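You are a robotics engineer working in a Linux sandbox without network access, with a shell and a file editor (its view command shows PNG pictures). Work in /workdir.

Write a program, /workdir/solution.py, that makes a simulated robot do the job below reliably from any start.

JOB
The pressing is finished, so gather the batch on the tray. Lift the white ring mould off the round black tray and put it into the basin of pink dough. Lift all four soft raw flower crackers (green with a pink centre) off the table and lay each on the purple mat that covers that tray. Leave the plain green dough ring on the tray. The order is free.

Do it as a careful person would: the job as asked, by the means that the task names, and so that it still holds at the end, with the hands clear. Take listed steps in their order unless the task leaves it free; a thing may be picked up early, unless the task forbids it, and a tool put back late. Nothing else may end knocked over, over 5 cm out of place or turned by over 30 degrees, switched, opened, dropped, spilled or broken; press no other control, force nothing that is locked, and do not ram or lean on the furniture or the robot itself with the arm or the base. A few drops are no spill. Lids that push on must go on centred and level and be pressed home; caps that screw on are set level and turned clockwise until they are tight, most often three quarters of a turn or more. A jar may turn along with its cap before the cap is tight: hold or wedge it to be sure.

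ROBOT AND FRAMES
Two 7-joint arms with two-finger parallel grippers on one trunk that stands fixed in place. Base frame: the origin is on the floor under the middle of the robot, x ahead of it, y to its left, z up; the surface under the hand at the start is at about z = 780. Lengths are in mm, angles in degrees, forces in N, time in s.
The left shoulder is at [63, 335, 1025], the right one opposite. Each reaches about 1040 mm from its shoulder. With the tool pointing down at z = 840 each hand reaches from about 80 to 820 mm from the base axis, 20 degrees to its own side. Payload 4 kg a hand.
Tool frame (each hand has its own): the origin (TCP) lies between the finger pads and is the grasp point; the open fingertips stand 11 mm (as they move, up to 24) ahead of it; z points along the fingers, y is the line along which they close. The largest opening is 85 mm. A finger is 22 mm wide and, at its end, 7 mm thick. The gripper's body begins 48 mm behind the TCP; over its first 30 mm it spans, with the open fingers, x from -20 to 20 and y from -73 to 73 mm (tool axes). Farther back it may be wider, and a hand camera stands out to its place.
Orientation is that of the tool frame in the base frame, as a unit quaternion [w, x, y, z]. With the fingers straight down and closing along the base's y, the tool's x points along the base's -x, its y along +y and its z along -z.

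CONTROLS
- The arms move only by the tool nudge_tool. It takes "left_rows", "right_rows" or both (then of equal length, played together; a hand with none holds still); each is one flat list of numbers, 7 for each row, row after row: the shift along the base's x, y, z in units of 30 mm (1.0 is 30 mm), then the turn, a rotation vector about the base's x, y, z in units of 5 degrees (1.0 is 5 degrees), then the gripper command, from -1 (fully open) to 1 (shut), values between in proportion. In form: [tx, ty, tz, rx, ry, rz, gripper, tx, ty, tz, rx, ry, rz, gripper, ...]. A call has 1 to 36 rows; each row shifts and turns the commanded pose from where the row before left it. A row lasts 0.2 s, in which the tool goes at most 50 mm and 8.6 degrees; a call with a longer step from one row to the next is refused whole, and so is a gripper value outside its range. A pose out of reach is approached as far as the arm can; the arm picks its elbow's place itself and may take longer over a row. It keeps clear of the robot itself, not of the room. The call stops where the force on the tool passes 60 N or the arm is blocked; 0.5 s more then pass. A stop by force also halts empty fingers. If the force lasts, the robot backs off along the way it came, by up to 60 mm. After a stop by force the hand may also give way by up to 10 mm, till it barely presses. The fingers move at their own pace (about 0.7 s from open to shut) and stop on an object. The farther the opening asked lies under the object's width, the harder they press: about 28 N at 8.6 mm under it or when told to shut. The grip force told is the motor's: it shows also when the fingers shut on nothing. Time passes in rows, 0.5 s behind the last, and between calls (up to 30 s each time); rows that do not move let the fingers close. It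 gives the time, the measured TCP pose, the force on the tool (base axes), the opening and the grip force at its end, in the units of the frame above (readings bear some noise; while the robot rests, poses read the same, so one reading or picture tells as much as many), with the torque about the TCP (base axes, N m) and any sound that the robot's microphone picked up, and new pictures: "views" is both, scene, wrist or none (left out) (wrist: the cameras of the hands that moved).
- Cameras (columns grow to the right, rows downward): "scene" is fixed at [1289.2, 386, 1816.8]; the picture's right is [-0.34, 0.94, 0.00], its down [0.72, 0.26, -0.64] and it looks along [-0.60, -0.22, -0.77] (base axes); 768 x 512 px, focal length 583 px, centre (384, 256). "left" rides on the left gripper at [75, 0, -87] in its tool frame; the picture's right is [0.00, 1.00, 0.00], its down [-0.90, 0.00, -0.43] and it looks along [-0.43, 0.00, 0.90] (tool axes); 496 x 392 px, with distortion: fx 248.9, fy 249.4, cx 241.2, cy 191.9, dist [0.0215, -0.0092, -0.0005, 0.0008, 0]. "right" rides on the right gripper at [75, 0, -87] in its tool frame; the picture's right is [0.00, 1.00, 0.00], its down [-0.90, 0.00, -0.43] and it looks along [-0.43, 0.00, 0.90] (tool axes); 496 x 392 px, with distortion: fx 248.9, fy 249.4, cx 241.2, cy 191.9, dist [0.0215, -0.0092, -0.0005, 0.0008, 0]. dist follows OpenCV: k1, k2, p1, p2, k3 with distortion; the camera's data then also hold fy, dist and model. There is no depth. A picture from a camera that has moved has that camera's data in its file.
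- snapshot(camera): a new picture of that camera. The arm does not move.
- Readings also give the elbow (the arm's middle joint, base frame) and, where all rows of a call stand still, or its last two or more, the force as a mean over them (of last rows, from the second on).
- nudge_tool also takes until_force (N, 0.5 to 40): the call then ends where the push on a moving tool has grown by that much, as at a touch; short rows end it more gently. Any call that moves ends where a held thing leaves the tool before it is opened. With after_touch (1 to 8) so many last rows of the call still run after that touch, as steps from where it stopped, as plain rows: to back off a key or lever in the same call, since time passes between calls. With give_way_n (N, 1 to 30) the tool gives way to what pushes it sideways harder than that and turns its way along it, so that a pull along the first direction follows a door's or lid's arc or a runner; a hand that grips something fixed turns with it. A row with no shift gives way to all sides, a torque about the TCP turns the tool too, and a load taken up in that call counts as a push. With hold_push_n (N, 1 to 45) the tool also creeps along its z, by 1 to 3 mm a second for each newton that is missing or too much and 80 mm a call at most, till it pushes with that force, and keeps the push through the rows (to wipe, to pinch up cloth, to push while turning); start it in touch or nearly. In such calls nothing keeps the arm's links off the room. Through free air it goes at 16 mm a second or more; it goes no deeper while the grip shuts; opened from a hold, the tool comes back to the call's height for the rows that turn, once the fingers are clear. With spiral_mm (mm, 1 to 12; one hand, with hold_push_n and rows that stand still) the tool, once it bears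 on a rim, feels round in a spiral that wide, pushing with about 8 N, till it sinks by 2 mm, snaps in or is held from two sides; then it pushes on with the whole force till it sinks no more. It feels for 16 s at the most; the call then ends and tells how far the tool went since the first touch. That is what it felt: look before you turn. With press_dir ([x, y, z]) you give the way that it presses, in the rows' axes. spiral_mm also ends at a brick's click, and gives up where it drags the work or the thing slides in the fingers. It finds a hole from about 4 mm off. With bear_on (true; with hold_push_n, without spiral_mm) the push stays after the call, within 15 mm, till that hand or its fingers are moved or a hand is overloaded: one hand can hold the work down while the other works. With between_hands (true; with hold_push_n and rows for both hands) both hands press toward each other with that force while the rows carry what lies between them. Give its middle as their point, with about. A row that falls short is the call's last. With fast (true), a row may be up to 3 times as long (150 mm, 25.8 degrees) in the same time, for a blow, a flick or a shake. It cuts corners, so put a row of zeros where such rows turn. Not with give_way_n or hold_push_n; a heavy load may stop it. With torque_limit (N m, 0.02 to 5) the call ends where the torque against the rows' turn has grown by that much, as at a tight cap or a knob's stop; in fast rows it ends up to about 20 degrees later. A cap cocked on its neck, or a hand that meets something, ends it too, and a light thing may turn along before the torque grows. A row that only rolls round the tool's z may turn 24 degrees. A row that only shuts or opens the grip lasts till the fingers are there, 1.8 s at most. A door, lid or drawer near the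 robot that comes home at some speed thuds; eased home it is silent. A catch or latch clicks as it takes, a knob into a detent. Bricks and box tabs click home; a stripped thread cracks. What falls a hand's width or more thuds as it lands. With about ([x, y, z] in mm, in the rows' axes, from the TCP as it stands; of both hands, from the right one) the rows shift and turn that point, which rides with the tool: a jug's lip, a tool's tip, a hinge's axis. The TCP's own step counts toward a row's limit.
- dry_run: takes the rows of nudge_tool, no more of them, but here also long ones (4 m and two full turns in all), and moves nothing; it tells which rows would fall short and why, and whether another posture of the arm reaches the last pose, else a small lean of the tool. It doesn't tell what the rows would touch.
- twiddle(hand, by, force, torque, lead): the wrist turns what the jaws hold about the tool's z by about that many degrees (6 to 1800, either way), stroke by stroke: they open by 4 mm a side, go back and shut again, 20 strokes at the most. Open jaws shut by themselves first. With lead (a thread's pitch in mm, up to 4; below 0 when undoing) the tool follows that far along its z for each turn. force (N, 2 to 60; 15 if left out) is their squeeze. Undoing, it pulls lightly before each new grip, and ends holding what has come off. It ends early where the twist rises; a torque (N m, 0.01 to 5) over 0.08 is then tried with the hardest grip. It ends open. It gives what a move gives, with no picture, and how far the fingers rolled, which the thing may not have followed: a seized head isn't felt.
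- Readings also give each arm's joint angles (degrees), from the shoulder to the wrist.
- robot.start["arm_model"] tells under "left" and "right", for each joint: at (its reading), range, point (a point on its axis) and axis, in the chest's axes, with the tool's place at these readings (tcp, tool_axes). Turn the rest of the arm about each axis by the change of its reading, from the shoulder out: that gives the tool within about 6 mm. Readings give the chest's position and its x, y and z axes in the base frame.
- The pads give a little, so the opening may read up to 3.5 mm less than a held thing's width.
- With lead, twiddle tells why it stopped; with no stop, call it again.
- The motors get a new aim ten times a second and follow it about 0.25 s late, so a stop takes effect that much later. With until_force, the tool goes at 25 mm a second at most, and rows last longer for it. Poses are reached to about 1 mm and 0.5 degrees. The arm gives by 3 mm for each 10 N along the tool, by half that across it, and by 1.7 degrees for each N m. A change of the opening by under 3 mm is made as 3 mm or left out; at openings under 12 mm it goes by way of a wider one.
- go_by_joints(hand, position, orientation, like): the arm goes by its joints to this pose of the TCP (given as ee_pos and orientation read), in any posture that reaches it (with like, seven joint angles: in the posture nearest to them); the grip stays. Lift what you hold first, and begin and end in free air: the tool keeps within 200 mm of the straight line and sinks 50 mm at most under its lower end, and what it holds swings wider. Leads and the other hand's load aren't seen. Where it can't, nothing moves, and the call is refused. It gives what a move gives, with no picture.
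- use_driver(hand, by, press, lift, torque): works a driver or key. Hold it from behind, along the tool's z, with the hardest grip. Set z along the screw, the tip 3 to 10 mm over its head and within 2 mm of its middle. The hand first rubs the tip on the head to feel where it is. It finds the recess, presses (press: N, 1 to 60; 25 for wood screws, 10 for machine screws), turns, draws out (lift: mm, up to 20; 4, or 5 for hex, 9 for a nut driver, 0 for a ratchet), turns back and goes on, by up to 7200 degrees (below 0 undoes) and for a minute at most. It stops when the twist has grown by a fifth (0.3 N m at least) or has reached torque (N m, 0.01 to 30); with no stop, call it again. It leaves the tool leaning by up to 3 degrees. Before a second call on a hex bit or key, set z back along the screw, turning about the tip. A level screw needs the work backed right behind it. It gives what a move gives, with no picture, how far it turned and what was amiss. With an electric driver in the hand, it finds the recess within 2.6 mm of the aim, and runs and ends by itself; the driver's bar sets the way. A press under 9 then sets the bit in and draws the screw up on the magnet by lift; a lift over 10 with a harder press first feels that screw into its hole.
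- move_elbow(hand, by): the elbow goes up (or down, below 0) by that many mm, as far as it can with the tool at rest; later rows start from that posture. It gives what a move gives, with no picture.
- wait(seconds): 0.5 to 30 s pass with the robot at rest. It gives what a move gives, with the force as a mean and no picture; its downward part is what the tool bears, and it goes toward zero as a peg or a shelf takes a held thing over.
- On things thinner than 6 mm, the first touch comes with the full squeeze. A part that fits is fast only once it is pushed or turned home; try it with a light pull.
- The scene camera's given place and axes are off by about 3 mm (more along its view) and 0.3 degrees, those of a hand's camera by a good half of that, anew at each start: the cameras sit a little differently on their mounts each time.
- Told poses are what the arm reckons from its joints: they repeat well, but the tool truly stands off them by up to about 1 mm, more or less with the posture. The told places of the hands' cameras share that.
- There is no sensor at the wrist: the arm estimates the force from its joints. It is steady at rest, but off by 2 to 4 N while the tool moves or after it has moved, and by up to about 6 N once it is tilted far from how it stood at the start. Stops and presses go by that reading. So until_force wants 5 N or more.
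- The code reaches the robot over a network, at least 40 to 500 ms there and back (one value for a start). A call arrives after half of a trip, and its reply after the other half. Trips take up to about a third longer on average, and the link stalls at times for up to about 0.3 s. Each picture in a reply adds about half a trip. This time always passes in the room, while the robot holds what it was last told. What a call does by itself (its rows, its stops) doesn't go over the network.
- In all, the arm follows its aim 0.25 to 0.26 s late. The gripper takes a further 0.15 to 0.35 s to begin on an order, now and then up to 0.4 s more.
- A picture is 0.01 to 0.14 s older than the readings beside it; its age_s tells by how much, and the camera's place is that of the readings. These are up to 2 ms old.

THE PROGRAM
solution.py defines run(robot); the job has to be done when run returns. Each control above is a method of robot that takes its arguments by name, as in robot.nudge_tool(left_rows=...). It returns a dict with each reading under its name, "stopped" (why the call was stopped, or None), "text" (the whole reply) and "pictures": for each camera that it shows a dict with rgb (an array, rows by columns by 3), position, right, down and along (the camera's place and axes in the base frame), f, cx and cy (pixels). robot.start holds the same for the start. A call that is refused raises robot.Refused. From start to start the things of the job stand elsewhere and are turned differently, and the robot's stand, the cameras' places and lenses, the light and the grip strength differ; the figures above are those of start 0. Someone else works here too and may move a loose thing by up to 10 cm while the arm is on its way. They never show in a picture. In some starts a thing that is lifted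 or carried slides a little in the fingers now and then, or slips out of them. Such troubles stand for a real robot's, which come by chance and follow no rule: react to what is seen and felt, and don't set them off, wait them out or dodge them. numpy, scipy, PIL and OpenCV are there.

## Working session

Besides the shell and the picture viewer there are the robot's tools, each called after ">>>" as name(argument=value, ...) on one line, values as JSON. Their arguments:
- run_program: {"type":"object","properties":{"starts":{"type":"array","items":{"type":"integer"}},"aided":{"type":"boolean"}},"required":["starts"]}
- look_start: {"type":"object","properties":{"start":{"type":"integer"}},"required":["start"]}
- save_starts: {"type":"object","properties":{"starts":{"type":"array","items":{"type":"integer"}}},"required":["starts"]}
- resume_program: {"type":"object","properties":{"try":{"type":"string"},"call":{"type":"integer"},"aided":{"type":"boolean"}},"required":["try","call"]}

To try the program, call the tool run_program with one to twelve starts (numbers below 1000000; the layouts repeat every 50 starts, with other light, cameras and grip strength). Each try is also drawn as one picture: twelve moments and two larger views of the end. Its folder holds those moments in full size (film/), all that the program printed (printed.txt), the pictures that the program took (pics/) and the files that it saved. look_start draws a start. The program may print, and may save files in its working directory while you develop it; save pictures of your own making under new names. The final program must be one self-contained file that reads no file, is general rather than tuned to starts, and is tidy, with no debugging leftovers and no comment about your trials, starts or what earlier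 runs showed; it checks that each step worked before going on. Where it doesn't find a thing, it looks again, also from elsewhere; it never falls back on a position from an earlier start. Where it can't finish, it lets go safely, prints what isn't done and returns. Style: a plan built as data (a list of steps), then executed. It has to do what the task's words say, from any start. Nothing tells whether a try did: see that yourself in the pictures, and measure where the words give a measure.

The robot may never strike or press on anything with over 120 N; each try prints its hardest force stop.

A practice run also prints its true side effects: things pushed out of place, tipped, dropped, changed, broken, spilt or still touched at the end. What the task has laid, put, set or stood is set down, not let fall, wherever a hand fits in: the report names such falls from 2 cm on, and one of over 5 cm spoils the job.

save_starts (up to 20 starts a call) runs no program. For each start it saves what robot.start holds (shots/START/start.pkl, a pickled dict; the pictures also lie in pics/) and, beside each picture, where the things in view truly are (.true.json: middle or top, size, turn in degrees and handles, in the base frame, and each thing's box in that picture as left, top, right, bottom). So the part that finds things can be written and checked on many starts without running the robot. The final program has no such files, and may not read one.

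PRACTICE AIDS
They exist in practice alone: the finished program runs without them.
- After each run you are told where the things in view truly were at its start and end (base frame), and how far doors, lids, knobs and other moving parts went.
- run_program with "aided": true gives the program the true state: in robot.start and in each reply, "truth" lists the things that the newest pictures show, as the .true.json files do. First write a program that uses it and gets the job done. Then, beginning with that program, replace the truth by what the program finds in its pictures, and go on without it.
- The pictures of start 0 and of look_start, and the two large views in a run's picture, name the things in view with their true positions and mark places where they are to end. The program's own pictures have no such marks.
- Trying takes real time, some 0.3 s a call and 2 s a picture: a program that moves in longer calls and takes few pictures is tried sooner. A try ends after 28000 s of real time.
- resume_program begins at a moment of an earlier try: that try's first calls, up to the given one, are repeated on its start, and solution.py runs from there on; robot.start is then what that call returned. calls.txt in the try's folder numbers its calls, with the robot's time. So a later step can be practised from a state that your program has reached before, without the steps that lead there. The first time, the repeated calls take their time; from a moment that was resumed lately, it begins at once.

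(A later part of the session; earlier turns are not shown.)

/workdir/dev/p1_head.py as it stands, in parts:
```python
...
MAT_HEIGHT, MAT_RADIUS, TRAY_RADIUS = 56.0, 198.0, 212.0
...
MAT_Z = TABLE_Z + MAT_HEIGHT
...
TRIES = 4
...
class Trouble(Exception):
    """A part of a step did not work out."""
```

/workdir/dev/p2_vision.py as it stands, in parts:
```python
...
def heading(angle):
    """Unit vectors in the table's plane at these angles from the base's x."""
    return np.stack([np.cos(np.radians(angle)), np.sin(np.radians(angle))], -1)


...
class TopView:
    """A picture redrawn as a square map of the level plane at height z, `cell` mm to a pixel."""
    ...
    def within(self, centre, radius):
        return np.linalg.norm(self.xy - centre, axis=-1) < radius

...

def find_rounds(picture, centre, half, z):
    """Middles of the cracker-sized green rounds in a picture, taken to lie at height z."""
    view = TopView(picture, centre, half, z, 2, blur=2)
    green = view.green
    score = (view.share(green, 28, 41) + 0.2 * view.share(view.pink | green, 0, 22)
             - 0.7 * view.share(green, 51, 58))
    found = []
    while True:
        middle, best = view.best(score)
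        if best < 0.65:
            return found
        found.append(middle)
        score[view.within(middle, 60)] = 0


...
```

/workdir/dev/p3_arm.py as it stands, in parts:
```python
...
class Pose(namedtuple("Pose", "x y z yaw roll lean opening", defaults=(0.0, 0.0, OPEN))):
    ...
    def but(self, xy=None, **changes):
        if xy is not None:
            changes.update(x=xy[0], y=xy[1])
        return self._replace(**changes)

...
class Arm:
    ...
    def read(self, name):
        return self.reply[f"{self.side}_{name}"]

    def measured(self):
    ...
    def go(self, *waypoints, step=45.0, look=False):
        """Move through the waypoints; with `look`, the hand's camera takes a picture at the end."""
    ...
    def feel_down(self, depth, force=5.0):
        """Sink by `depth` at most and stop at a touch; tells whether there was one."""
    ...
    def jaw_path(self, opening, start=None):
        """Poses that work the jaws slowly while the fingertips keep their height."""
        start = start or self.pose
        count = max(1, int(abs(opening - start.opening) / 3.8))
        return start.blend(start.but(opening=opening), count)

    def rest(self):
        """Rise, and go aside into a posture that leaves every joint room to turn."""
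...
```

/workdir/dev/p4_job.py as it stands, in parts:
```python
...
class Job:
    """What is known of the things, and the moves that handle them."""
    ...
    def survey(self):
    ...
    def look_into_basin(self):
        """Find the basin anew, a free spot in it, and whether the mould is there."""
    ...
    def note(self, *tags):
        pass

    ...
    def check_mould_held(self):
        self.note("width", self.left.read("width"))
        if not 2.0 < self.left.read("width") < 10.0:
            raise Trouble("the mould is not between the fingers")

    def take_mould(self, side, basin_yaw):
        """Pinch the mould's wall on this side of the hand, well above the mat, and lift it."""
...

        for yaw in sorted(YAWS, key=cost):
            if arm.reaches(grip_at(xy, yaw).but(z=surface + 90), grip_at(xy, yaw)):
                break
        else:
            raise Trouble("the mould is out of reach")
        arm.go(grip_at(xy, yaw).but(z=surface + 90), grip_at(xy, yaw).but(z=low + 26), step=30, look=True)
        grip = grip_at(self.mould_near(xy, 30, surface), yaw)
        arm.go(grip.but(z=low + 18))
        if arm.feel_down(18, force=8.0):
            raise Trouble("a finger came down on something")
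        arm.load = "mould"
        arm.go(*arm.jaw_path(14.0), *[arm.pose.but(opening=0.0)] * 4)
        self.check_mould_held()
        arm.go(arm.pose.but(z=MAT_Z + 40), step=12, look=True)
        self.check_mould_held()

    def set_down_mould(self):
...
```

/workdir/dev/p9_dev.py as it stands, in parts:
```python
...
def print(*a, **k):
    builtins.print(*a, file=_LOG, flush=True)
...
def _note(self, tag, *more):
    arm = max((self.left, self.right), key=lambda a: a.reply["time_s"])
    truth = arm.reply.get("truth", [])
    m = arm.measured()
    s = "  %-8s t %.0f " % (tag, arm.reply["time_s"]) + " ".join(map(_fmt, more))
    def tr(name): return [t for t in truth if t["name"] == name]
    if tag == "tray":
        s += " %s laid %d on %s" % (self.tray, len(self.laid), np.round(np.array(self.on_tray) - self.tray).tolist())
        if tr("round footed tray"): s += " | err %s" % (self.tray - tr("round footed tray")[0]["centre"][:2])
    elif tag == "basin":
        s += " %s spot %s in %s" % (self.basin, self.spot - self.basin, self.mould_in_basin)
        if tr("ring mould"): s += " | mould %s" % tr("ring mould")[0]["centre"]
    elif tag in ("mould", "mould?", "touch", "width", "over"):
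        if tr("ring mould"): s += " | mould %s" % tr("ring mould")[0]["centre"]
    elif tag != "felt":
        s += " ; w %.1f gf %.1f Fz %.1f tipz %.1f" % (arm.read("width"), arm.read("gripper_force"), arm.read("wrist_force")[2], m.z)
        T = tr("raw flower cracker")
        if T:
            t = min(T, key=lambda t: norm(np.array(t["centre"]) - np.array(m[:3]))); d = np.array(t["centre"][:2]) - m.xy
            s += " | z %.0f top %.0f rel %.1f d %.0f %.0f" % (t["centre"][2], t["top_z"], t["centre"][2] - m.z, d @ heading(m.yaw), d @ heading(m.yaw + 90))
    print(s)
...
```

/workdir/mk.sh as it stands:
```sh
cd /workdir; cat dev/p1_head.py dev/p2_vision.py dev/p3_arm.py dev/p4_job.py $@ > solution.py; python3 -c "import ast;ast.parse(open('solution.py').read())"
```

View /workdir/v/a.png

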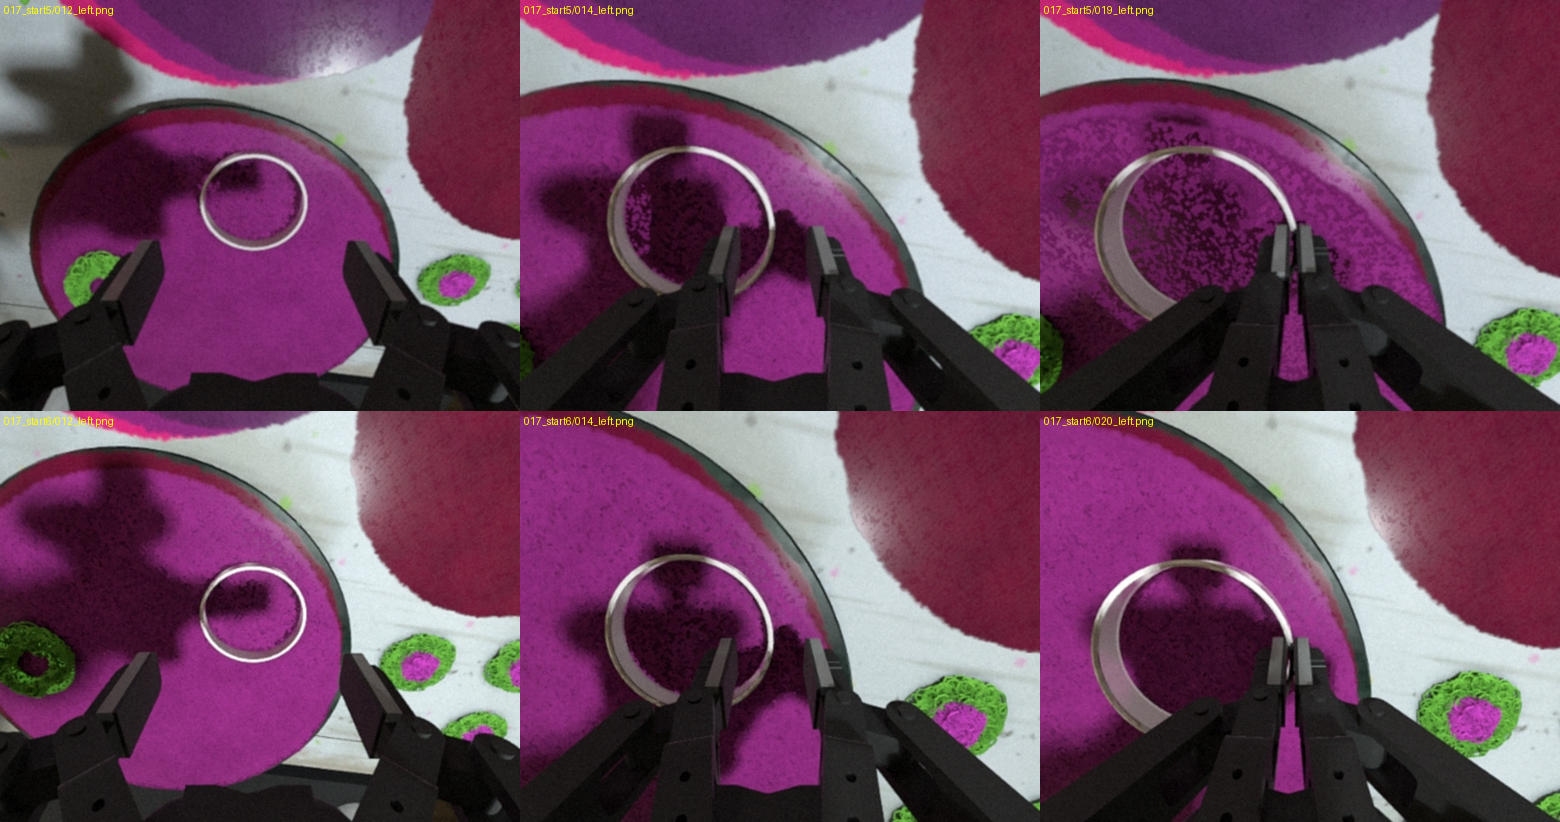

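```bash
cd /workdir && sed -n 10,22p runs/017_start5/calls.txt; cat dev/p8_exp.py | head -30; for s in 3 4 6; do echo == $s; grep -E "shut|fingers|raised|lies|push|letting|felt" runs/017_start$s/log.txt | cut -c1-170; done
```

```text
10 23.2 s nudge_tool
11 23.5 s dry_run
12 25.1 s nudge_tool
13 26.0 s nudge_tool
14 27.8 s nudge_tool
15 30.8 s nudge_tool
16 32.0 s nudge_tool
17 35.7 s nudge_tool
18 35.8 s snapshot
19 37.9 s nudge_tool
20 43.1 s nudge_tool
21 45.1 s nudge_tool
22 46.5 s nudge_tool


def run(robot):
    arm = Arm(robot, "left")
    arm.pose = arm.pose.but(opening=34.0); arm.pose = arm.measured()
    base = arm.pose
    def T():
        t = arm.reply["truth"]
        return [(np.round(x["centre"]).tolist(), x.get("top_z"), x.get("size")) for x in t if x["name"] == "ring mould" or x["name"] == "net mat" and x["centre"][2] > 834.5]
    print([x for x in robot.start["truth"] if x["name"] == "ring mould"])
    for dz in (2, 1, 3, 4, 3, 2, 0):
        g = base.but(z=base.z + dz)
        arm.go(g)
        t0 = T()[0][0]
        arm.go(*arm.jaw_path(14.0), *[arm.pose.but(opening=0.0)] * 4)
        z = arm.measured().z; t1 = T()[0][0]; w = arm.read("width")
        try: arm.go(arm.pose.but(z=arm.pose.z + 30), step=10, look=True)
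        except Trouble as e: print(e)
        print(dz, "corner %.1f" % (z - 3.76), t0, t1, w, arm.read("width"), arm.read("gripper_force"), T())
        if arm.read("width") > 2: arm.go(g.but(opening=0.0), step=6)
        else: arm.go(*[g.but(z=g.z + 30)] * 4)
        arm.go(g, g, g, step=6)
== 3
  felt     t 64 1 780.29 89.83 130.00 [11.5, 34.4, 5.7, 114.4, -10.9, 28.5, -47.6]
  shut     t 68 00000000015789999999999864321000000000000000000001246999994000000000000 ; w 58.0 gf 2.6 Fz 0.5 tipz 780.6 | z 786 top 795 rel 5.4 d -2 -1
  fingers  t 70 1.00 0.47 00000000003589999999999753221110000000000000000258999971000000000000000 ; w 57.6 gf 0.4 Fz -2.5 tipz 861.2 | z 863 top 870 rel 1.8 d -2 -1
  fingers  t 73 1.00 0.94 00000000037899999999864211000000000000000024589999962000000000000000000 ; w 57.1 gf 0.4 Fz -2.0 tipz 860.8 | z 855 top 866 rel -5.8 d -3 -3
  raised   t 90 [0.4 2.2] ; w 84.8 gf 0.1 Fz -0.9 tipz 884.3 | z 841 top 847 rel -43.3 d -1 -47
  felt     t 106 1 780.09 88.16 100.00 [18.4, 25.2, 10.7, 139.1, -21.6, 12.9, -68.1]
  shut     t 110 00000000000399999999998432200000000000000000000399999999999720000000000 ; w 58.0 gf 3.3 Fz 1.6 tipz 780.0 | z 785 top 794 rel 5.0 d -8 0
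  fingers  t 113 1.00 0.99 00000000004999999998544310000000000000000037999999999100000000000000000 ; w 57.1 gf 0.5 Fz -0.6 tipz 861.4 | z 858 top 867 rel -3.4 d -8 -0
  fingers  t 116 1.00 1.00 00000000027999999965432000000000000000026999999992000000000000000000000 ; w 57.1 gf 0.4 Fz -1.7 tipz 860.6 | z 854 top 865 rel -6.6 d -7 0
  raised   t 133 [0.6 1. ] ; w 84.8 gf 0.0 Fz -0.4 tipz 883.9 | z 841 top 847 rel -42.9 d -5 42
  felt     t 148 1 780.79 87.84 260.00 [-31.9, 47.2, -37.4, 98.3, 34.8, 50.9, 58.7]
  shut     t 152 00000000000799999999999842000000000000000000000000000123589997620000000 ; w 58.0 gf 2.9 Fz 1.4 tipz 780.6 | z 787 top 799 rel 6.4 d 1 0
  fingers  t 154 0.60 0.39 00000000000699999999998521000000000000000000000000000112358986763000000 ; w 57.6 gf 0.2 Fz -2.7 tipz 861.3 | z 867 top 879 rel 5.7 d 1 0
  fingers  t 158 0.58 0.37 00000000004999999999985310000000000000000000000000000122479998740000000 ; w 57.6 gf 1.0 Fz -2.9 tipz 860.7 | z 866 top 878 rel 5.3 d 1 1
  raised   t 175 [0.6 2. ] ; w 85.2 gf 0.0 Fz -3.4 tipz 885.0 | z 840 top 848 rel -45.0 d 2 -44
  felt     t 190 1 780.09 88.66 130.00 [-20.5, 27.7, -5.4, 132.2, -1.7, 18.1, -32.9]
  shut     t 195 00000000001589999999997300000000000000000000000011124799999410000000000 ; w 58.0 gf 1.5 Fz 0.6 tipz 780.3 | z 786 top 798 rel 5.7 d 5 5
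  fingers  t 197 0.43 0.69 00000000001579999999997300000000000000000000000011235899998510000000000 ; w 57.6 gf 0.9 Fz -2.8 tipz 861.7 | z 867 top 879 rel 5.3 d 5 6
  fingers  t 200 0.38 0.78 00000000000278999999998300000000000000000000001112247999996310000000000 ; w 57.6 gf 0.7 Fz -0.3 tipz 860.4 | z 865 top 876 rel 4.6 d 3 5
  raised   t 217 [0.5 2.7] ; w 85.2 gf 0.0 Fz -1.7 tipz 883.8 | z 840 top 848 rel -43.8 d 2 54
== 4
  felt     t 65 1 779.19 84.84 260.00 [-6.7, 33.6, -23.9, 123.0, 22.2, 31.5, 46.5]
  shut     t 69 00000000000167999999999985311000000000000000000000016999985000000000000 ; w 57.6 gf 2.4 Fz 2.1 tipz 779.4 | z 785 top 794 rel 5.6 d -3 4
  fingers  t 71 0.88 1.00 00000000000278999999999864210000000000000000000049999862222211110000000 ; w 56.8 gf 0.6 Fz -3.0 tipz 861.1 | z 864 top 871 rel 2.9 d -2 4
  fingers  t 75 1.00 0.96 00000000000035899999986432111000000000000000499983100000000000000000000 ; w 56.8 gf 0.8 Fz 0.8 tipz 860.8 | z 858 top 869 rel -2.8 d -2 3
  raised   t 91 [0.5 2.2] ; w 85.1 gf 0.0 Fz -1.2 tipz 884.5 | z 841 top 847 rel -43.5 d -3 -37
  felt     t 106 1 779.19 84.06 260.00 [-17.4, 33.1, -8.5, 119.0, 8.6, 32.4, 82.9]
  shut     t 111 00000000000069999999999862100000000000000000000000000123799987400000000 ; w 57.6 gf 2.7 Fz 2.0 tipz 779.3 | z 786 top 797 rel 6.7 d 2 3
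  fingers  t 113 0.70 0.35 00000000000068889999999732000000000000000000000000000124698666300000000 ; w 56.8 gf 0.9 Fz -0.7 tipz 861.1 | z 868 top 879 rel 6.9 d 2 3
  fingers  t 117 0.64 0.43 00000000000488899999997320000000000000000000000000001134799874000000000 ; w 56.8 gf 0.6 Fz -0.7 tipz 861.0 | z 868 top 880 rel 7.0 d 2 3
  raised   t 134 [2.5 3.7] ; w 85.1 gf 0.1 Fz 0.0 tipz 884.1 | z 840 top 848 rel -44.1 d 0 44
  push     t 148 783.50 [ 248.  -280.3] ; w 30.0 gf 0.0 Fz 1.0 tipz 783.5 | z 784 top 792 rel 0.5 d -65 6
  pushed   t 153  ; w 30.0 gf 0.1 Fz -1.1 tipz 809.9 | z 784 top 792 rel -25.9 d -54 1
  felt     t 162 1 779.19 82.84 270.00 [10.2, 27.3, -5.7, 133.9, 3.8, 22.6, 71.1]
  shut     t 167 00000000000002699999999999953200000000000000000000013489999862000000000 ; w 57.2 gf 3.3 Fz 4.7 tipz 779.3 | z 785 top 794 rel 5.7 d 8 2
  fingers  t 169 0.93 0.99 00000000000058999999999953210000000000000000013567999999996333333343310 ; w 56.4 gf 0.4 Fz -0.9 tipz 860.2 | z 861 top 870 rel 0.8 d 9 2
  fingers  t 172 0.90 0.99 43200000000036999999999532100000000000000001246679999999991000000000000 ; w 56.4 gf 0.3 Fz 0.1 tipz 860.2 | z 860 top 872 rel -0.2 d 8 2
  raised   t 188 [1.2 2.2] ; w 85.1 gf 0.0 Fz -1.0 tipz 883.8 | z 841 top 847 rel -42.8 d 8 -38
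  push     t 203 783.49 [ 270.8 -398.5] ; w 29.6 gf 0.1 Fz 2.2 tipz 783.5 | z 784 top 793 rel 0.5 d -53 4
  pushed   t 207  ; w 29.6 gf 0.1 Fz -0.7 tipz 810.3 | z 784 top 793 rel -26.3 d -44 4
  felt     t 216 1 779.19 84.35 100.00 [2.8, 26.2, 30.7, 142.8, -54.8, 18.7, -2.0]
  shut     t 220 00000000000026899999996321000000000000000000000000000249999999976310000 ; w 57.2 gf 2.8 Fz 4.4 tipz 779.5 | z 789 top 801 rel 9.5 d -0 6
  fingers  t 222 0.55 0.66 00000000000003799999998321100000000000000000000000000024899999999753000 ; w 56.8 gf 0.4 Fz -1.5 tipz 861.4 | z 873 top 886 rel 11.6 d 1 5
  fingers  t 226 0.46 0.70 00000000000000269999997321000000000000000000000000000012699999989764110 ; w 56.8 gf 0.7 Fz -0.8 tipz 860.7 | z 873 top 886 rel 12.3 d -0 5
  raised   t 242 [0.4 3.3] ; w 85.1 gf 0.0 Fz -1.8 tipz 884.4 | z 840 top 848 rel -44.4 d -0 50
== 6
  felt     t 75 1 779.79 87.32 260.00 [-5.7, 40.8, -21.3, 104.0, 18.5, 42.4, 54.5]
  shut     t 80 00000000000468999999999974311000000000000000000000289999972000000000000 ; w 57.4 gf 2.2 Fz 3.2 tipz 780.0 | z 785 top 794 rel 5.0 d -3 3
  fingers  t 82 0.73 0.99 00000000002678999999999743211100000000000000000159999984222212211000000 ; w 56.7 gf 0.8 Fz -0.5 tipz 861.1 | z 863 top 870 rel 1.9 d -3 3
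  fingers  t 86 0.98 0.96 00000000002488999999864321100000000000000003999995200000000000000000000 ; w 56.7 gf 0.6 Fz 0.2 tipz 861.0 | z 857 top 868 rel -4.0 d -2 3
  raised   t 104 [1.6 4. ] ; w 85.2 gf 0.1 Fz 1.1 tipz 884.4 | z 841 top 847 rel -43.4 d -3 48
  felt     t 122 1 779.39 86.34 270.00 [-3.5, 30.0, -16.9, 129.2, 17.3, 26.7, 62.6]
  shut     t 127 00000000000007889999999999983100000000000000000001223599999930000000000 ; w 57.4 gf 2.4 Fz 3.9 tipz 779.8 | z 785 top 794 rel 5.2 d 8 1
  fingers  t 130 0.93 0.96 00000000000487999999999975300000000000000000224679999943332222300000000 ; w 56.4 gf 0.6 Fz 0.8 tipz 861.2 | z 860 top 869 rel -1.2 d 10 1
  fingers  t 133 0.99 0.96 00000000000047899999999953200000000000000001245699999300000000000000000 ; w 56.4 gf 0.4 Fz 0.9 tipz 860.7 | z 856 top 870 rel -4.7 d 10 1
  raised   t 152 [0.5 2. ] ; w 85.2 gf 0.0 Fz 1.0 tipz 885.0 | z 841 top 847 rel -44.0 d 8 46
  felt     t 169 1 779.68 85.84 250.00 [-11.5, 40.3, -3.2, 100.4, 1.9, 42.7, 77.5]
  shut     t 175 00000000000369999999999974100000000000000000000000001223588852000000000 ; w 58.0 gf 1.4 Fz 4.4 tipz 779.6 | z 786 top 797 rel 6.4 d 3 0
  fingers  t 177 0.58 0.88 00000000000046999999999974100000000000000000000000112234888520000000000 ; w 58.0 gf 0.5 Fz 0.4 tipz 861.1 | z 867 top 878 rel 5.9 d 3 -1
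  fingers  t 181 0.51 0.96 00000000000158999999999952100000000000000000000001122247997310000000000 ; w 58.0 gf 0.9 Fz 0.6 tipz 860.7 | z 867 top 878 rel 6.3 d 3 -0
  raised   t 199 [0.8 1.1] ; w 85.2 gf 0.0 Fz 0.5 tipz 883.7 | z 841 top 848 rel -42.7 d 2 -40
  felt     t 217 1 779.59 86.34 130.00 [-4.2, 28.0, 16.3, 132.4, -30.5, 21.4, -3.0]
  shut     t 222 00000000000479999999999520000000000000000000000011135899998420000000000 ; w 57.4 gf 2.5 Fz 4.5 tipz 780.0 | z 786 top 799 rel 6.0 d 9 4
  fingers  t 224 0.51 0.74 00000000001479999999997300000000000000000000000011358999984300000000000 ; w 56.4 gf 0.7 Fz -0.5 tipz 861.1 | z 867 top 879 rel 5.9 d 8 4
  fingers  t 228 0.49 0.82 00000000000268999999998300000000000000000000001012369999953100000000000 ; w 56.4 gf 0.6 Fz -0.3 tipz 860.6 | z 866 top 878 rel 5.4 d 7 4
  raised   t 247 [0.2 0.7] ; w 85.2 gf 0.1 Fz 0.5 tipz 884.4 | z 840 top 848 rel -44.4 d 6 51
```

```bash
cd /workdir && cat > dev/p8_exp.py <<'E'


def run(robot):
    arm = Arm(robot, "left")
    arm.pose = arm.pose.but(opening=34.0); arm.pose = arm.measured()
    base = arm.pose
    def T():
        t = arm.reply["truth"]
        return [(np.round(x["centre"]).tolist(), x.get("top_z", x.get("foot_top_z"))) for x in t if x["name"] in ("ring mould", "net mat")]
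    print(base, T())
    for z, lean in ((849, 0), (847.5, 0), (846, 0), (844.5, 0), (843, 0), (844.5, -12), (848, 0)):
        g = base.but(z=z, lean=float(lean))
        arm.go(g.but(z=z + 10), g, step=6)
        t0 = T()
        arm.go(*arm.jaw_path(14.0), *[arm.pose.but(opening=0.0)] * 4)
        zz = arm.measured().z; t1 = T(); w = arm.read("width")
        try: arm.go(arm.pose.but(z=arm.pose.z + 20), step=10, look=True)
        except Trouble as e: print(e)
        print(z, lean, "tip %.1f" % zz, w, arm.read("width"), arm.read("gripper_force"))
        print("   ", t0); print("   ", t1); print("   ", T())
        if arm.read("width") > 2: arm.go(g.but(opening=0.0, z=z + 0.5), step=6)
        arm.go(*[arm.pose.but(opening=34.0)] * 4)
        arm.go(arm.pose.but(z=z + 15), step=6)
E
sh mk.sh dev/p9_dev.py dev/p8_exp.py
```

```text
(no output)
```

>>> resume_program(try="017_start5", call=13, aided=true)

```text
start 5: the program ran to its end; ended at 95 s after 42 calls; force stops 0; side effects: none; picture: runs/018_start5/film.png
truly, at the start (base frame, mm): ring mould middle [579.0, 37.0, 844.0], turned -111.0 degrees; pink dough basin middle [784.0, 500.0, 863.0], turned -90.0 degrees; raw flower cracker middle [352.0, -285.0, 784.0]; round tray top top [449.0, 58.0, 832.0], turned -90.0 degrees; raw flower cracker middle [361.0, -399.0, 784.0]; raw flower cracker middle [485.0, -256.0, 785.0]; raw flower cracker middle [500.0, -399.0, 784.0]; net mat middle [440.0, 53.0, 836.0], its own corners [[301.0, 193.0, 835.0], [302.0, -85.0, 835.0], [562.0, -100.0, 835.0], [579.0, 191.0, 835.0]], 100% lying open; net mat middle [448.0, 58.0, 834.0], its own corners [[318.0, 207.0, 834.0], [296.0, -74.0, 834.0], [578.0, -92.0, 834.0], [583.0, 204.0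, 834.0]], 100% lying open; net mat middle [453.0, 62.0, 833.0], its own corners [[311.0, 208.0, 833.0], [320.0, -94.0, 833.0], [595.0, -84.0, 833.0], [585.0, 216.0, 833.0]], 100% lying open; round footed tray middle [449.0, 58.0, 806.0], turned -90.0 degrees; green dough ring middle [437.0, 192.0, 839.0]
truly, at the end (base frame, mm): ring mould middle [579.0, 35.0, 845.0], turned -110.0 degrees; pink dough basin middle [784.0, 500.0, 863.0], turned -90.0 degrees; raw flower cracker middle [352.0, -285.0, 784.0]; round tray top top [449.0, 58.0, 832.0], turned -90.0 degrees; raw flower cracker middle [361.0, -399.0, 784.0]; raw flower cracker middle [485.0, -256.0, 785.0]; raw flower cracker middle [500.0, -399.0, 784.0]; net mat middle [453.0, 62.0, 833.0], its own corners [[311.0, 208.0, 833.0], [320.0, -94.0, 833.0], [595.0, -85.0, 833.0], [585.0, 216.0, 833.0]], 100% lying open; net mat middle [448.0, 58.0, 834.0], its own corners [[319.0, 207.0, 834.0], [296.0, -74.0, 834.0], [578.0, -93.0, 834.0], [583.0, 204.0, 834.0]], 100% lying open; round footed tray middle [449.0, 58.0, 806.0], turned -90.0 degrees; net mat middle [441.0, 52.0, 835.0], its own corners [[302.0, 192.0, 835.0], [302.0, -86.0, 835.0], [562.0, -103.0, 835.0], [581.0, 189.0, 835.0]], 100% lying open; green dough ring middle [439.0, 190.0, 839.0]; net mat middle [877.0, 80.0, 782.0], its own corners [[735.0, 226.0, 782.0], [744.0, -76.0, 782.0], [1006.0, -79.0, 781.0], [1010.0, 235.0, 782.0]], 100% lying open; net mat middle [887.0, 50.0, 784.0], its own corners [[734.0, 185.0, 783.0], [752.0, -103.0, 782.0], [1026.0, -98.0, 782.0], [1034.0, 188.0, 785.0]], 100% lying open; net mat middle [869.0, 107.0, 781.0], its own corners [[730.0, 257.0, 781.0], [706.0, -18.0, 781.0], [1033.0, -15.0, 781.0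], [1017.0, 244.0, 781.0]], 100% lying open; net mat middle [755.0, -290.0, 781.0], its own corners [[631.0, -125.0, 781.0], [619.0, -442.0, 781.0], [908.0, -426.0, 781.0], [891.0, -138.0, 784.0]], 100% lying open
```

```bash
cd /workdir && cat runs/018_start5/log.txt
```

```text
Pose(x=np.float64(586.7377663466053), y=np.float64(-9.407086688267691), z=np.float64(861.8612234612008), yaw=np.float64(-169.9563115581803), roll=np.float64(-0.0887397204672824), lean=np.float64(-12.104053860868428), opening=34.0) [([579.0, 37.0, 844.0], [834.0, 853.0]), ([453.0, 62.0, 833.0], 833.0), ([448.0, 58.0, 834.0], 836.0), ([440.0, 53.0, 836.0], 838.0), ([877.0, 80.0, 782.0], 782.0), ([887.0, 50.0, 784.0], 785.0), ([869.0, 107.0, 781.0], 781.0), ([755.0, -290.0, 781.0], 786.0)]
849 0 tip 849.6 4.5 4.5 23.5
    [([579.0, 37.0, 844.0], [834.0, 853.0]), ([453.0, 62.0, 833.0], 833.0), ([448.0, 58.0, 834.0], 836.0), ([440.0, 53.0, 836.0], 838.0), ([877.0, 80.0, 782.0], 782.0), ([887.0, 50.0, 784.0], 785.0), ([869.0, 107.0, 781.0], 781.0), ([755.0, -290.0, 781.0], 786.0)]
    [([579.0, 36.0, 844.0], [835.0, 854.0]), ([453.0, 62.0, 833.0], 833.0), ([448.0, 58.0, 834.0], 834.0), ([440.0, 52.0, 836.0], 846.0), ([877.0, 80.0, 782.0], 782.0), ([887.0, 50.0, 784.0], 785.0), ([869.0, 107.0, 781.0], 781.0), ([755.0, -290.0, 781.0], 786.0)]
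    [([579.0, 35.0, 865.0], [855.0, 874.0]), ([453.0, 62.0, 833.0], 833.0), ([448.0, 58.0, 834.0], 834.0), ([441.0, 52.0, 835.0], 835.0), ([877.0, 80.0, 782.0], 782.0), ([887.0, 50.0, 784.0], 785.0), ([869.0, 107.0, 781.0], 781.0), ([755.0, -290.0, 781.0], 786.0)]
847.5 0 tip 847.9 4.5 4.5 23.6
    [([582.0, 37.0, 845.0], [836.0, 854.0]), ([453.0, 62.0, 833.0], 833.0), ([448.0, 58.0, 834.0], 834.0), ([441.0, 52.0, 835.0], 835.0), ([877.0, 80.0, 782.0], 782.0), ([887.0, 50.0, 784.0], 785.0), ([869.0, 107.0, 781.0], 781.0), ([755.0, -290.0, 781.0], 786.0)]
    [([579.0, 36.0, 845.0], [836.0, 854.0]), ([453.0, 62.0, 833.0], 833.0), ([448.0, 58.0, 834.0], 834.0), ([441.0, 52.0, 835.0], 835.0), ([877.0, 80.0, 782.0], 782.0), ([887.0, 50.0, 784.0], 785.0), ([869.0, 107.0, 781.0], 781.0), ([755.0, -290.0, 781.0], 786.0)]
    [([579.0, 36.0, 865.0], [856.0, 874.0]), ([453.0, 62.0, 833.0], 833.0), ([448.0, 58.0, 834.0], 834.0), ([441.0, 52.0, 835.0], 835.0), ([877.0, 80.0, 782.0], 782.0), ([887.0, 50.0, 784.0], 785.0), ([869.0, 107.0, 781.0], 781.0), ([755.0, -290.0, 781.0], 786.0)]
846 0 tip 846.9 4.5 4.5 23.9
    [([579.0, 36.0, 845.0], [836.0, 854.0]), ([453.0, 62.0, 833.0], 833.0), ([448.0, 58.0, 834.0], 834.0), ([441.0, 52.0, 835.0], 835.0), ([877.0, 80.0, 782.0], 782.0), ([887.0, 50.0, 784.0], 785.0), ([869.0, 107.0, 781.0], 781.0), ([755.0, -290.0, 781.0], 786.0)]
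    [([579.0, 36.0, 845.0], [836.0, 854.0]), ([453.0, 62.0, 833.0], 833.0), ([448.0, 58.0, 834.0], 834.0), ([441.0, 52.0, 835.0], 835.0), ([877.0, 80.0, 782.0], 782.0), ([887.0, 50.0, 784.0], 785.0), ([869.0, 107.0, 781.0], 781.0), ([755.0, -290.0, 781.0], 786.0)]
    [([579.0, 36.0, 865.0], [856.0, 874.0]), ([453.0, 62.0, 833.0], 833.0), ([448.0, 58.0, 834.0], 834.0), ([441.0, 52.0, 835.0], 835.0), ([877.0, 80.0, 782.0], 782.0), ([887.0, 50.0, 784.0], 785.0), ([869.0, 107.0, 781.0], 781.0), ([755.0, -290.0, 781.0], 786.0)]
844.5 0 tip 845.2 3.9 3.9 23.6
    [([578.0, 35.0, 845.0], [836.0, 854.0]), ([453.0, 62.0, 833.0], 833.0), ([448.0, 58.0, 834.0], 834.0), ([441.0, 52.0, 835.0], 835.0), ([877.0, 80.0, 782.0], 782.0), ([869.0, 107.0, 781.0], 781.0), ([887.0, 50.0, 784.0], 785.0), ([755.0, -290.0, 781.0], 786.0)]
    [([579.0, 36.0, 845.0], [836.0, 854.0]), ([453.0, 62.0, 833.0], 833.0), ([448.0, 58.0, 834.0], 834.0), ([441.0, 52.0, 835.0], 835.0), ([877.0, 80.0, 782.0], 782.0), ([887.0, 50.0, 784.0], 785.0), ([869.0, 107.0, 781.0], 781.0), ([755.0, -290.0, 781.0], 786.0)]
    [([579.0, 36.0, 865.0], [856.0, 874.0]), ([453.0, 62.0, 833.0], 833.0), ([448.0, 58.0, 834.0], 834.0), ([441.0, 52.0, 835.0], 835.0), ([877.0, 80.0, 782.0], 782.0), ([887.0, 50.0, 784.0], 785.0), ([869.0, 107.0, 781.0], 781.0), ([755.0, -290.0, 781.0], 786.0)]
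843 0 tip 843.6 3.9 3.9 23.1
    [([579.0, 36.0, 845.0], [836.0, 854.0]), ([453.0, 62.0, 833.0], 833.0), ([448.0, 58.0, 834.0], 834.0), ([441.0, 52.0, 835.0], 835.0), ([877.0, 80.0, 782.0], 782.0), ([887.0, 50.0, 784.0], 785.0), ([869.0, 107.0, 781.0], 781.0), ([755.0, -290.0, 781.0], 786.0)]
    [([579.0, 36.0, 845.0], [836.0, 854.0]), ([453.0, 62.0, 833.0], 833.0), ([448.0, 58.0, 834.0], 834.0), ([441.0, 52.0, 835.0], 835.0), ([877.0, 80.0, 782.0], 782.0), ([887.0, 50.0, 784.0], 785.0), ([869.0, 107.0, 781.0], 781.0), ([755.0, -290.0, 781.0], 786.0)]
    [([579.0, 36.0, 865.0], [856.0, 874.0]), ([453.0, 62.0, 833.0], 833.0), ([448.0, 58.0, 834.0], 834.0), ([441.0, 52.0, 835.0], 835.0), ([877.0, 80.0, 782.0], 782.0), ([887.0, 50.0, 784.0], 785.0), ([869.0, 107.0, 781.0], 781.0), ([755.0, -290.0, 781.0], 786.0)]
844.5 -12 tip 844.7 4.5 4.5 23.2
    [([579.0, 36.0, 845.0], [836.0, 854.0]), ([453.0, 62.0, 833.0], 833.0), ([448.0, 58.0, 834.0], 834.0), ([441.0, 52.0, 835.0], 835.0), ([877.0, 80.0, 782.0], 782.0), ([869.0, 107.0, 781.0], 781.0), ([887.0, 50.0, 784.0], 785.0), ([755.0, -290.0, 781.0], 786.0)]
    [([578.0, 35.0, 846.0], [835.0, 857.0]), ([453.0, 62.0, 833.0], 833.0), ([448.0, 58.0, 834.0], 834.0), ([441.0, 52.0, 835.0], 835.0), ([877.0, 80.0, 782.0], 782.0), ([869.0, 107.0, 781.0], 781.0), ([887.0, 50.0, 784.0], 785.0), ([755.0, -290.0, 781.0], 786.0)]
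    [([578.0, 36.0, 867.0], [856.0, 878.0]), ([453.0, 62.0, 833.0], 833.0), ([448.0, 58.0, 834.0], 834.0), ([441.0, 52.0, 835.0], 835.0), ([877.0, 80.0, 782.0], 782.0), ([887.0, 50.0, 784.0], 785.0), ([869.0, 107.0, 781.0], 781.0), ([755.0, -290.0, 781.0], 786.0)]
848 0 tip 848.9 3.9 3.9 23.3
    [([578.0, 35.0, 845.0], [836.0, 854.0]), ([453.0, 62.0, 833.0], 833.0), ([448.0, 58.0, 834.0], 834.0), ([441.0, 52.0, 835.0], 835.0), ([877.0, 80.0, 782.0], 782.0), ([869.0, 107.0, 781.0], 781.0), ([887.0, 50.0, 784.0], 785.0), ([755.0, -290.0, 781.0], 786.0)]
    [([579.0, 36.0, 845.0], [836.0, 854.0]), ([453.0, 62.0, 833.0], 833.0), ([448.0, 58.0, 834.0], 834.0), ([441.0, 52.0, 835.0], 835.0), ([877.0, 80.0, 782.0], 782.0), ([887.0, 50.0, 784.0], 785.0), ([869.0, 107.0, 781.0], 781.0), ([755.0, -290.0, 781.0], 786.0)]
    [([579.0, 36.0, 865.0], [856.0, 874.0]), ([453.0, 62.0, 833.0], 833.0), ([448.0, 58.0, 834.0], 834.0), ([441.0, 52.0, 835.0], 835.0), ([877.0, 80.0, 782.0], 782.0), ([887.0, 50.0, 784.0], 785.0), ([869.0, 107.0, 781.0], 781.0), ([755.0, -290.0, 781.0], 786.0)]
```

```bash
cd /workdir && cat > dev/p8_exp.py <<'E'


def run(robot):
    arm = Arm(robot, "left")
    arm.pose = arm.pose.but(opening=34.0); arm.pose = arm.measured()
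    base = arm.pose
    def T():
        t = arm.reply["truth"]
        m = [x for x in t if x["name"] == "ring mould"][0]
        return "%s %s mats %s w %.1f gf %.1f tip %.1f" % (m["centre"], m["foot_top_z"], sorted(x["top_z"] for x in t if x["name"] == "net mat" and x["centre"][2] > 800), arm.read("width"), arm.read("gripper_force"), arm.measured().z)
    print(base, T())
    for z, lean in ((844.5, -12), (844.5, -12), (844.5, -12)):
        g = base.but(z=z, lean=float(lean))
        arm.go(g.but(z=z + 10), g, step=6)
        print("down", T())
        for o in (26, 20, 14, 10):
            arm.go(*arm.jaw_path(o)); print("  ", o, T())
        arm.go(*[arm.pose.but(opening=0.0)] * 4); print("shut", T())
        for dz in (5, 10, 20):
            arm.go(g.but(opening=0.0, z=z + dz), step=10); print("  up", dz, T())
        arm.go(g.but(opening=0.0, z=z + 2), step=6); print("back", T())
        arm.go(*[arm.pose.but(opening=34.0)] * 4); print("open", T())
        arm.go(arm.pose.but(z=z + 15), step=6); print("clear", T())
E
sh mk.sh dev/p9_dev.py dev/p8_exp.py
```

```text
(no output)
```

>>> resume_program(try="017_start5", call=13, aided=true)

```text
start 5: the program ran to its end; ended at 70 s after 36 calls; force stops 0; side effects: none; picture: runs/019_start5/film.png
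truly, at the start (base frame, mm): ring mould middle [579.0, 37.0, 844.0], turned -111.0 degrees; pink dough basin middle [784.0, 500.0, 863.0], turned -90.0 degrees; raw flower cracker middle [352.0, -285.0, 784.0]; round tray top top [449.0, 58.0, 832.0], turned -90.0 degrees; raw flower cracker middle [361.0, -399.0, 784.0]; raw flower cracker middle [485.0, -256.0, 785.0]; raw flower cracker middle [500.0, -399.0, 784.0]; net mat middle [440.0, 53.0, 836.0], its own corners [[301.0, 193.0, 835.0], [302.0, -85.0, 835.0], [562.0, -100.0, 835.0], [579.0, 191.0, 835.0]], 100% lying open; net mat middle [448.0, 58.0, 834.0], its own corners [[318.0, 207.0, 834.0], [296.0, -74.0, 834.0], [578.0, -92.0, 834.0], [583.0, 204.0, 834.0]], 100% lying open; net mat middle [453.0, 62.0, 833.0], its own corners [[311.0, 208.0, 833.0], [320.0, -94.0, 833.0], [595.0, -84.0, 833.0], [585.0, 216.0, 833.0]], 100% lying open; round footed tray middle [449.0, 58.0, 806.0], turned -90.0 degrees; green dough ring middle [437.0, 192.0, 839.0]
truly, at the end (base frame, mm): ring mould middle [578.0, 36.0, 845.0], turned -110.0 degrees; pink dough basin middle [784.0, 500.0, 863.0], turned -90.0 degrees; raw flower cracker middle [352.0, -285.0, 784.0]; round tray top top [449.0, 58.0, 832.0], turned -90.0 degrees; raw flower cracker middle [361.0, -399.0, 784.0]; raw flower cracker middle [485.0, -256.0, 785.0]; raw flower cracker middle [500.0, -399.0, 784.0]; net mat middle [453.0, 61.0, 833.0], its own corners [[311.0, 208.0, 833.0], [319.0, -94.0, 833.0], [595.0, -86.0, 833.0], [586.0, 215.0, 833.0]], 100% lying open; net mat middle [448.0, 57.0, 834.0], its own corners [[319.0, 207.0, 834.0], [295.0, -74.0, 834.0], [578.0, -94.0, 834.0], [583.0, 203.0, 834.0]], 100% lying open; net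 mat middle [442.0, 51.0, 835.0], its own corners [[302.0, 191.0, 835.0], [303.0, -87.0, 835.0], [564.0, -102.0, 835.0], [581.0, 190.0, 835.0]], 100% lying open; round footed tray middle [449.0, 58.0, 806.0], turned -90.0 degrees; green dough ring middle [438.0, 190.0, 839.0]; net mat middle [877.0, 80.0, 782.0], its own corners [[735.0, 226.0, 782.0], [744.0, -76.0, 782.0], [1006.0, -79.0, 781.0], [1010.0, 235.0, 782.0]], 100% lying open; net mat middle [887.0, 50.0, 784.0], its own corners [[734.0, 185.0, 783.0], [752.0, -103.0, 782.0], [1026.0, -98.0, 782.0], [1034.0, 188.0, 785.0]], 100% lying open; net mat middle [869.0, 107.0, 781.0], its own corners [[730.0, 257.0, 781.0], [706.0, -18.0, 781.0], [1033.0, -15.0, 781.0], [1017.0, 244.0, 781.0]], 100% lying open; net mat middle [755.0, -290.0, 781.0], its own corners [[631.0, -125.0, 781.0], [619.0, -442.0, 781.0], [908.0, -426.0, 781.0], [891.0, -138.0, 784.0]], 100% lying open
```

```bash
cd /workdir && cat runs/019_start5/log.txt
```

```text
Pose(x=np.float64(586.7377663466053), y=np.float64(-9.407086688267691), z=np.float64(861.8612234612008), yaw=np.float64(-169.9563115581803), roll=np.float64(-0.0887397204672824), lean=np.float64(-12.104053860868428), opening=34.0) [579.0, 37.0, 844.0] [834.0, 853.0] mats [833.0, 836.0, 838.0] w 34.5 gf 0.1 tip 861.9
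down [579.0, 37.0, 844.0] [834.0, 853.0] mats [833.0, 836.0, 838.0] w 34.5 gf 0.0 tip 845.4
   26 [579.0, 37.0, 844.0] [834.0, 853.0] mats [833.0, 836.0, 838.0] w 26.4 gf 0.0 tip 845.4
   20 [579.0, 37.0, 844.0] [834.0, 853.0] mats [833.0, 836.0, 838.0] w 20.4 gf 0.0 tip 845.4
   14 [579.0, 37.0, 844.0] [834.0, 853.0] mats [833.0, 836.0, 838.0] w 14.4 gf 0.0 tip 845.3
   10 [579.0, 37.0, 844.0] [834.0, 853.0] mats [833.0, 836.0, 838.0] w 10.5 gf 0.0 tip 845.3
shut [578.0, 36.0, 845.0] [834.0, 855.0] mats [833.0, 834.0, 837.0] w 3.9 gf 23.9 tip 845.5
  up 5 [577.0, 36.0, 849.0] [839.0, 860.0] mats [833.0, 834.0, 842.0] w 3.9 gf 22.9 tip 850.1
  up 10 [578.0, 36.0, 854.0] [844.0, 865.0] mats [833.0, 834.0, 846.0] w 3.9 gf 23.2 tip 855.2
  up 20 [578.0, 36.0, 864.0] [854.0, 875.0] mats [833.0, 834.0, 857.0] w 3.9 gf 23.5 tip 865.2
back [578.0, 36.0, 847.0] [836.0, 857.0] mats [833.0, 834.0, 838.0] w 3.9 gf 23.1 tip 847.1
open [579.0, 36.0, 845.0] [836.0, 854.0] mats [833.0, 834.0, 838.0] w 33.9 gf 0.0 tip 847.0
clear [579.0, 36.0, 845.0] [836.0, 854.0] mats [833.0, 834.0, 838.0] w 33.9 gf 0.0 tip 860.8
down [579.0, 36.0, 845.0] [836.0, 854.0] mats [833.0, 834.0, 838.0] w 33.9 gf 0.0 tip 845.4
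   26 [579.0, 36.0, 845.0] [836.0, 854.0] mats [833.0, 834.0, 838.0] w 26.1 gf 0.1 tip 845.3
   20 [579.0, 36.0, 845.0] [836.0, 854.0] mats [833.0, 834.0, 838.0] w 20.1 gf 0.1 tip 845.0
   14 [579.0, 36.0, 845.0] [836.0, 854.0] mats [833.0, 834.0, 838.0] w 14.1 gf 0.0 tip 844.8
   10 [579.0, 36.0, 845.0] [836.0, 854.0] mats [833.0, 834.0, 838.0] w 9.6 gf 0.0 tip 844.8
shut [578.0, 36.0, 846.0] [836.0, 857.0] mats [833.0, 834.0, 839.0] w 3.9 gf 23.7 tip 844.9
  up 5 [578.0, 36.0, 851.0] [841.0, 862.0] mats [833.0, 834.0, 849.0] w 3.9 gf 23.3 tip 849.6
  up 10 [578.0, 36.0, 857.0] [847.0, 868.0] mats [833.0, 834.0, 835.0] w 3.9 gf 23.6 tip 855.5
  up 20 [578.0, 35.0, 866.0] [856.0, 877.0] mats [833.0, 834.0, 835.0] w 3.9 gf 23.0 tip 864.9
back [578.0, 36.0, 849.0] [838.0, 859.0] mats [833.0, 834.0, 835.0] w 3.9 gf 23.0 tip 847.3
open [578.0, 35.0, 845.0] [836.0, 854.0] mats [833.0, 834.0, 835.0] w 33.9 gf 0.1 tip 846.7
clear [578.0, 35.0, 845.0] [836.0, 854.0] mats [833.0, 834.0, 835.0] w 33.9 gf 0.0 tip 860.2
down [578.0, 35.0, 845.0] [836.0, 854.0] mats [833.0, 834.0, 835.0] w 33.9 gf 0.0 tip 844.9
   26 [578.0, 35.0, 845.0] [836.0, 854.0] mats [833.0, 834.0, 835.0] w 26.1 gf 0.0 tip 845.4
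   20 [578.0, 35.0, 845.0] [836.0, 854.0] mats [833.0, 834.0, 835.0] w 20.1 gf 0.1 tip 845.1
   14 [578.0, 35.0, 845.0] [836.0, 854.0] mats [833.0, 834.0, 835.0] w 14.1 gf 0.0 tip 844.9
   10 [578.0, 35.0, 845.0] [836.0, 854.0] mats [833.0, 834.0, 835.0] w 9.6 gf 0.1 tip 844.9
shut [578.0, 36.0, 846.0] [835.0, 856.0] mats [833.0, 834.0, 835.0] w 3.9 gf 23.3 tip 845.1
  up 5 [578.0, 36.0, 851.0] [841.0, 862.0] mats [833.0, 834.0, 835.0] w 3.9 gf 23.8 tip 850.3
  up 10 [578.0, 36.0, 856.0] [846.0, 867.0] mats [833.0, 834.0, 835.0] w 3.9 gf 23.6 tip 855.1
  up 20 [578.0, 36.0, 866.0] [855.0, 876.0] mats [833.0, 834.0, 835.0] w 3.9 gf 23.5 tip 864.6
back [578.0, 36.0, 848.0] [837.0, 858.0] mats [833.0, 834.0, 835.0] w 3.9 gf 23.4 tip 846.7
open [578.0, 36.0, 845.0] [836.0, 854.0] mats [833.0, 834.0, 835.0] w 33.9 gf 0.0 tip 847.7
clear [578.0, 36.0, 845.0] [836.0, 854.0] mats [833.0, 834.0, 835.0] w 33.9 gf 0.1 tip 860.2
```

```bash
cd /workdir && python3 - <<'E'
s=open('dev/p2_vision.py').read()
s=s.replace('''def find_rounds(''','''def changed_area(before, after, centre, radius, z):
    """Area in which two pictures from one place differ, leaving out streaks as narrow as the mould's wall."""
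    views = [TopView(picture, centre, radius, z, 1.0, blur=0.5) for picture in (before, after)]
    seen = views[0].seen & views[1].seen & views[0].within(centre, radius)
    change = np.log((views[1].r + views[1].b + 60) / (views[0].r + views[0].b + 60))
    change = np.minimum(np.abs(change - np.median(change[seen])), 0.2) * seen
    changed = (cv2.GaussianBlur(change, (0, 0), 3) > 0.06).astype(np.uint8)
    return int(cv2.morphologyEx(changed, cv2.MORPH_OPEN, cv2.getStructuringElement(cv2.MORPH_ELLIPSE, (31, 31))).sum())


def find_rounds(''')
open('dev/p2_vision.py','w').write(s)
s=open('dev/p4_job.py').read()
def rep(a,b):
    global s
    assert s.count(a)==1,(s.count(a),a)
    s=s.replace(a,b)
rep('''        arm.go(grip.but(z=low + 18))
        if arm.feel_down(18, force=8.0):
            raise Trouble("a finger came down on something")
        arm.load = "mould"
        arm.go(*arm.jaw_path(14.0), *[arm.pose.but(opening=0.0)] * 4)
        self.check_mould_held()
        arm.go(arm.pose.but(z=MAT_Z + 40), step=12, look=True)
        self.check_mould_held()
''','''        raised = grip.but(z=low + 35, opening=0.0)
        arm.go(*[raised] * 3, look=True)
        undisturbed = arm.picture
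        for higher in (0.0, 2.5) * TRIES:
            arm.go(*[grip.but(z=low + higher + 18)] * 3)
            if arm.feel_down(18, force=8.0):
                raise Trouble("a finger came down on something")
            arm.load = "mould"
            arm.go(*arm.jaw_path(14.0), *[arm.pose.but(opening=0.0)] * 4)
            self.check_mould_held()
            arm.go(raised, raised, step=10, look=True)
            self.check_mould_held()
            area = changed_area(undisturbed, arm.picture, self.tray, MAT_RADIUS, MAT_Z)
            self.note("area", area)
            if surface < MAT_Z or area < 2500:
                return
            arm.go(raised.but(z=low + higher + 2), step=8)
            arm.go(*[arm.pose.but(opening=grip.opening)] * 4)
            arm.load = None
        raise Trouble("the mat clings to the mould")
''')
open('dev/p4_job.py','w').write(s)
s=open('dev/p9_dev.py').read()
s=s.replace('''"width", "over"):
''','''"width", "over", "area"):
        if tag == "area": s += " mats %s" % sorted(x["top_z"] for x in tr("net mat") if x["centre"][2] > 800)
''')
open('dev/p9_dev.py','w').write(s)
E
cat > dev/p8_exp.py <<'E'


def run(robot):
    job = Job(robot)
    job.left.rest(); job.survey()
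    job.look_into_basin()
    yaw = job.left.pose.yaw
    side = 1 if (job.basin - job.spot) @ heading(yaw + 90) > 0 else -1
    try: job.take_mould(side, yaw)
    except Trouble as e: print(e)
E
sh mk.sh dev/p9_dev.py dev/p8_exp.py
```

```text
(no output)
```

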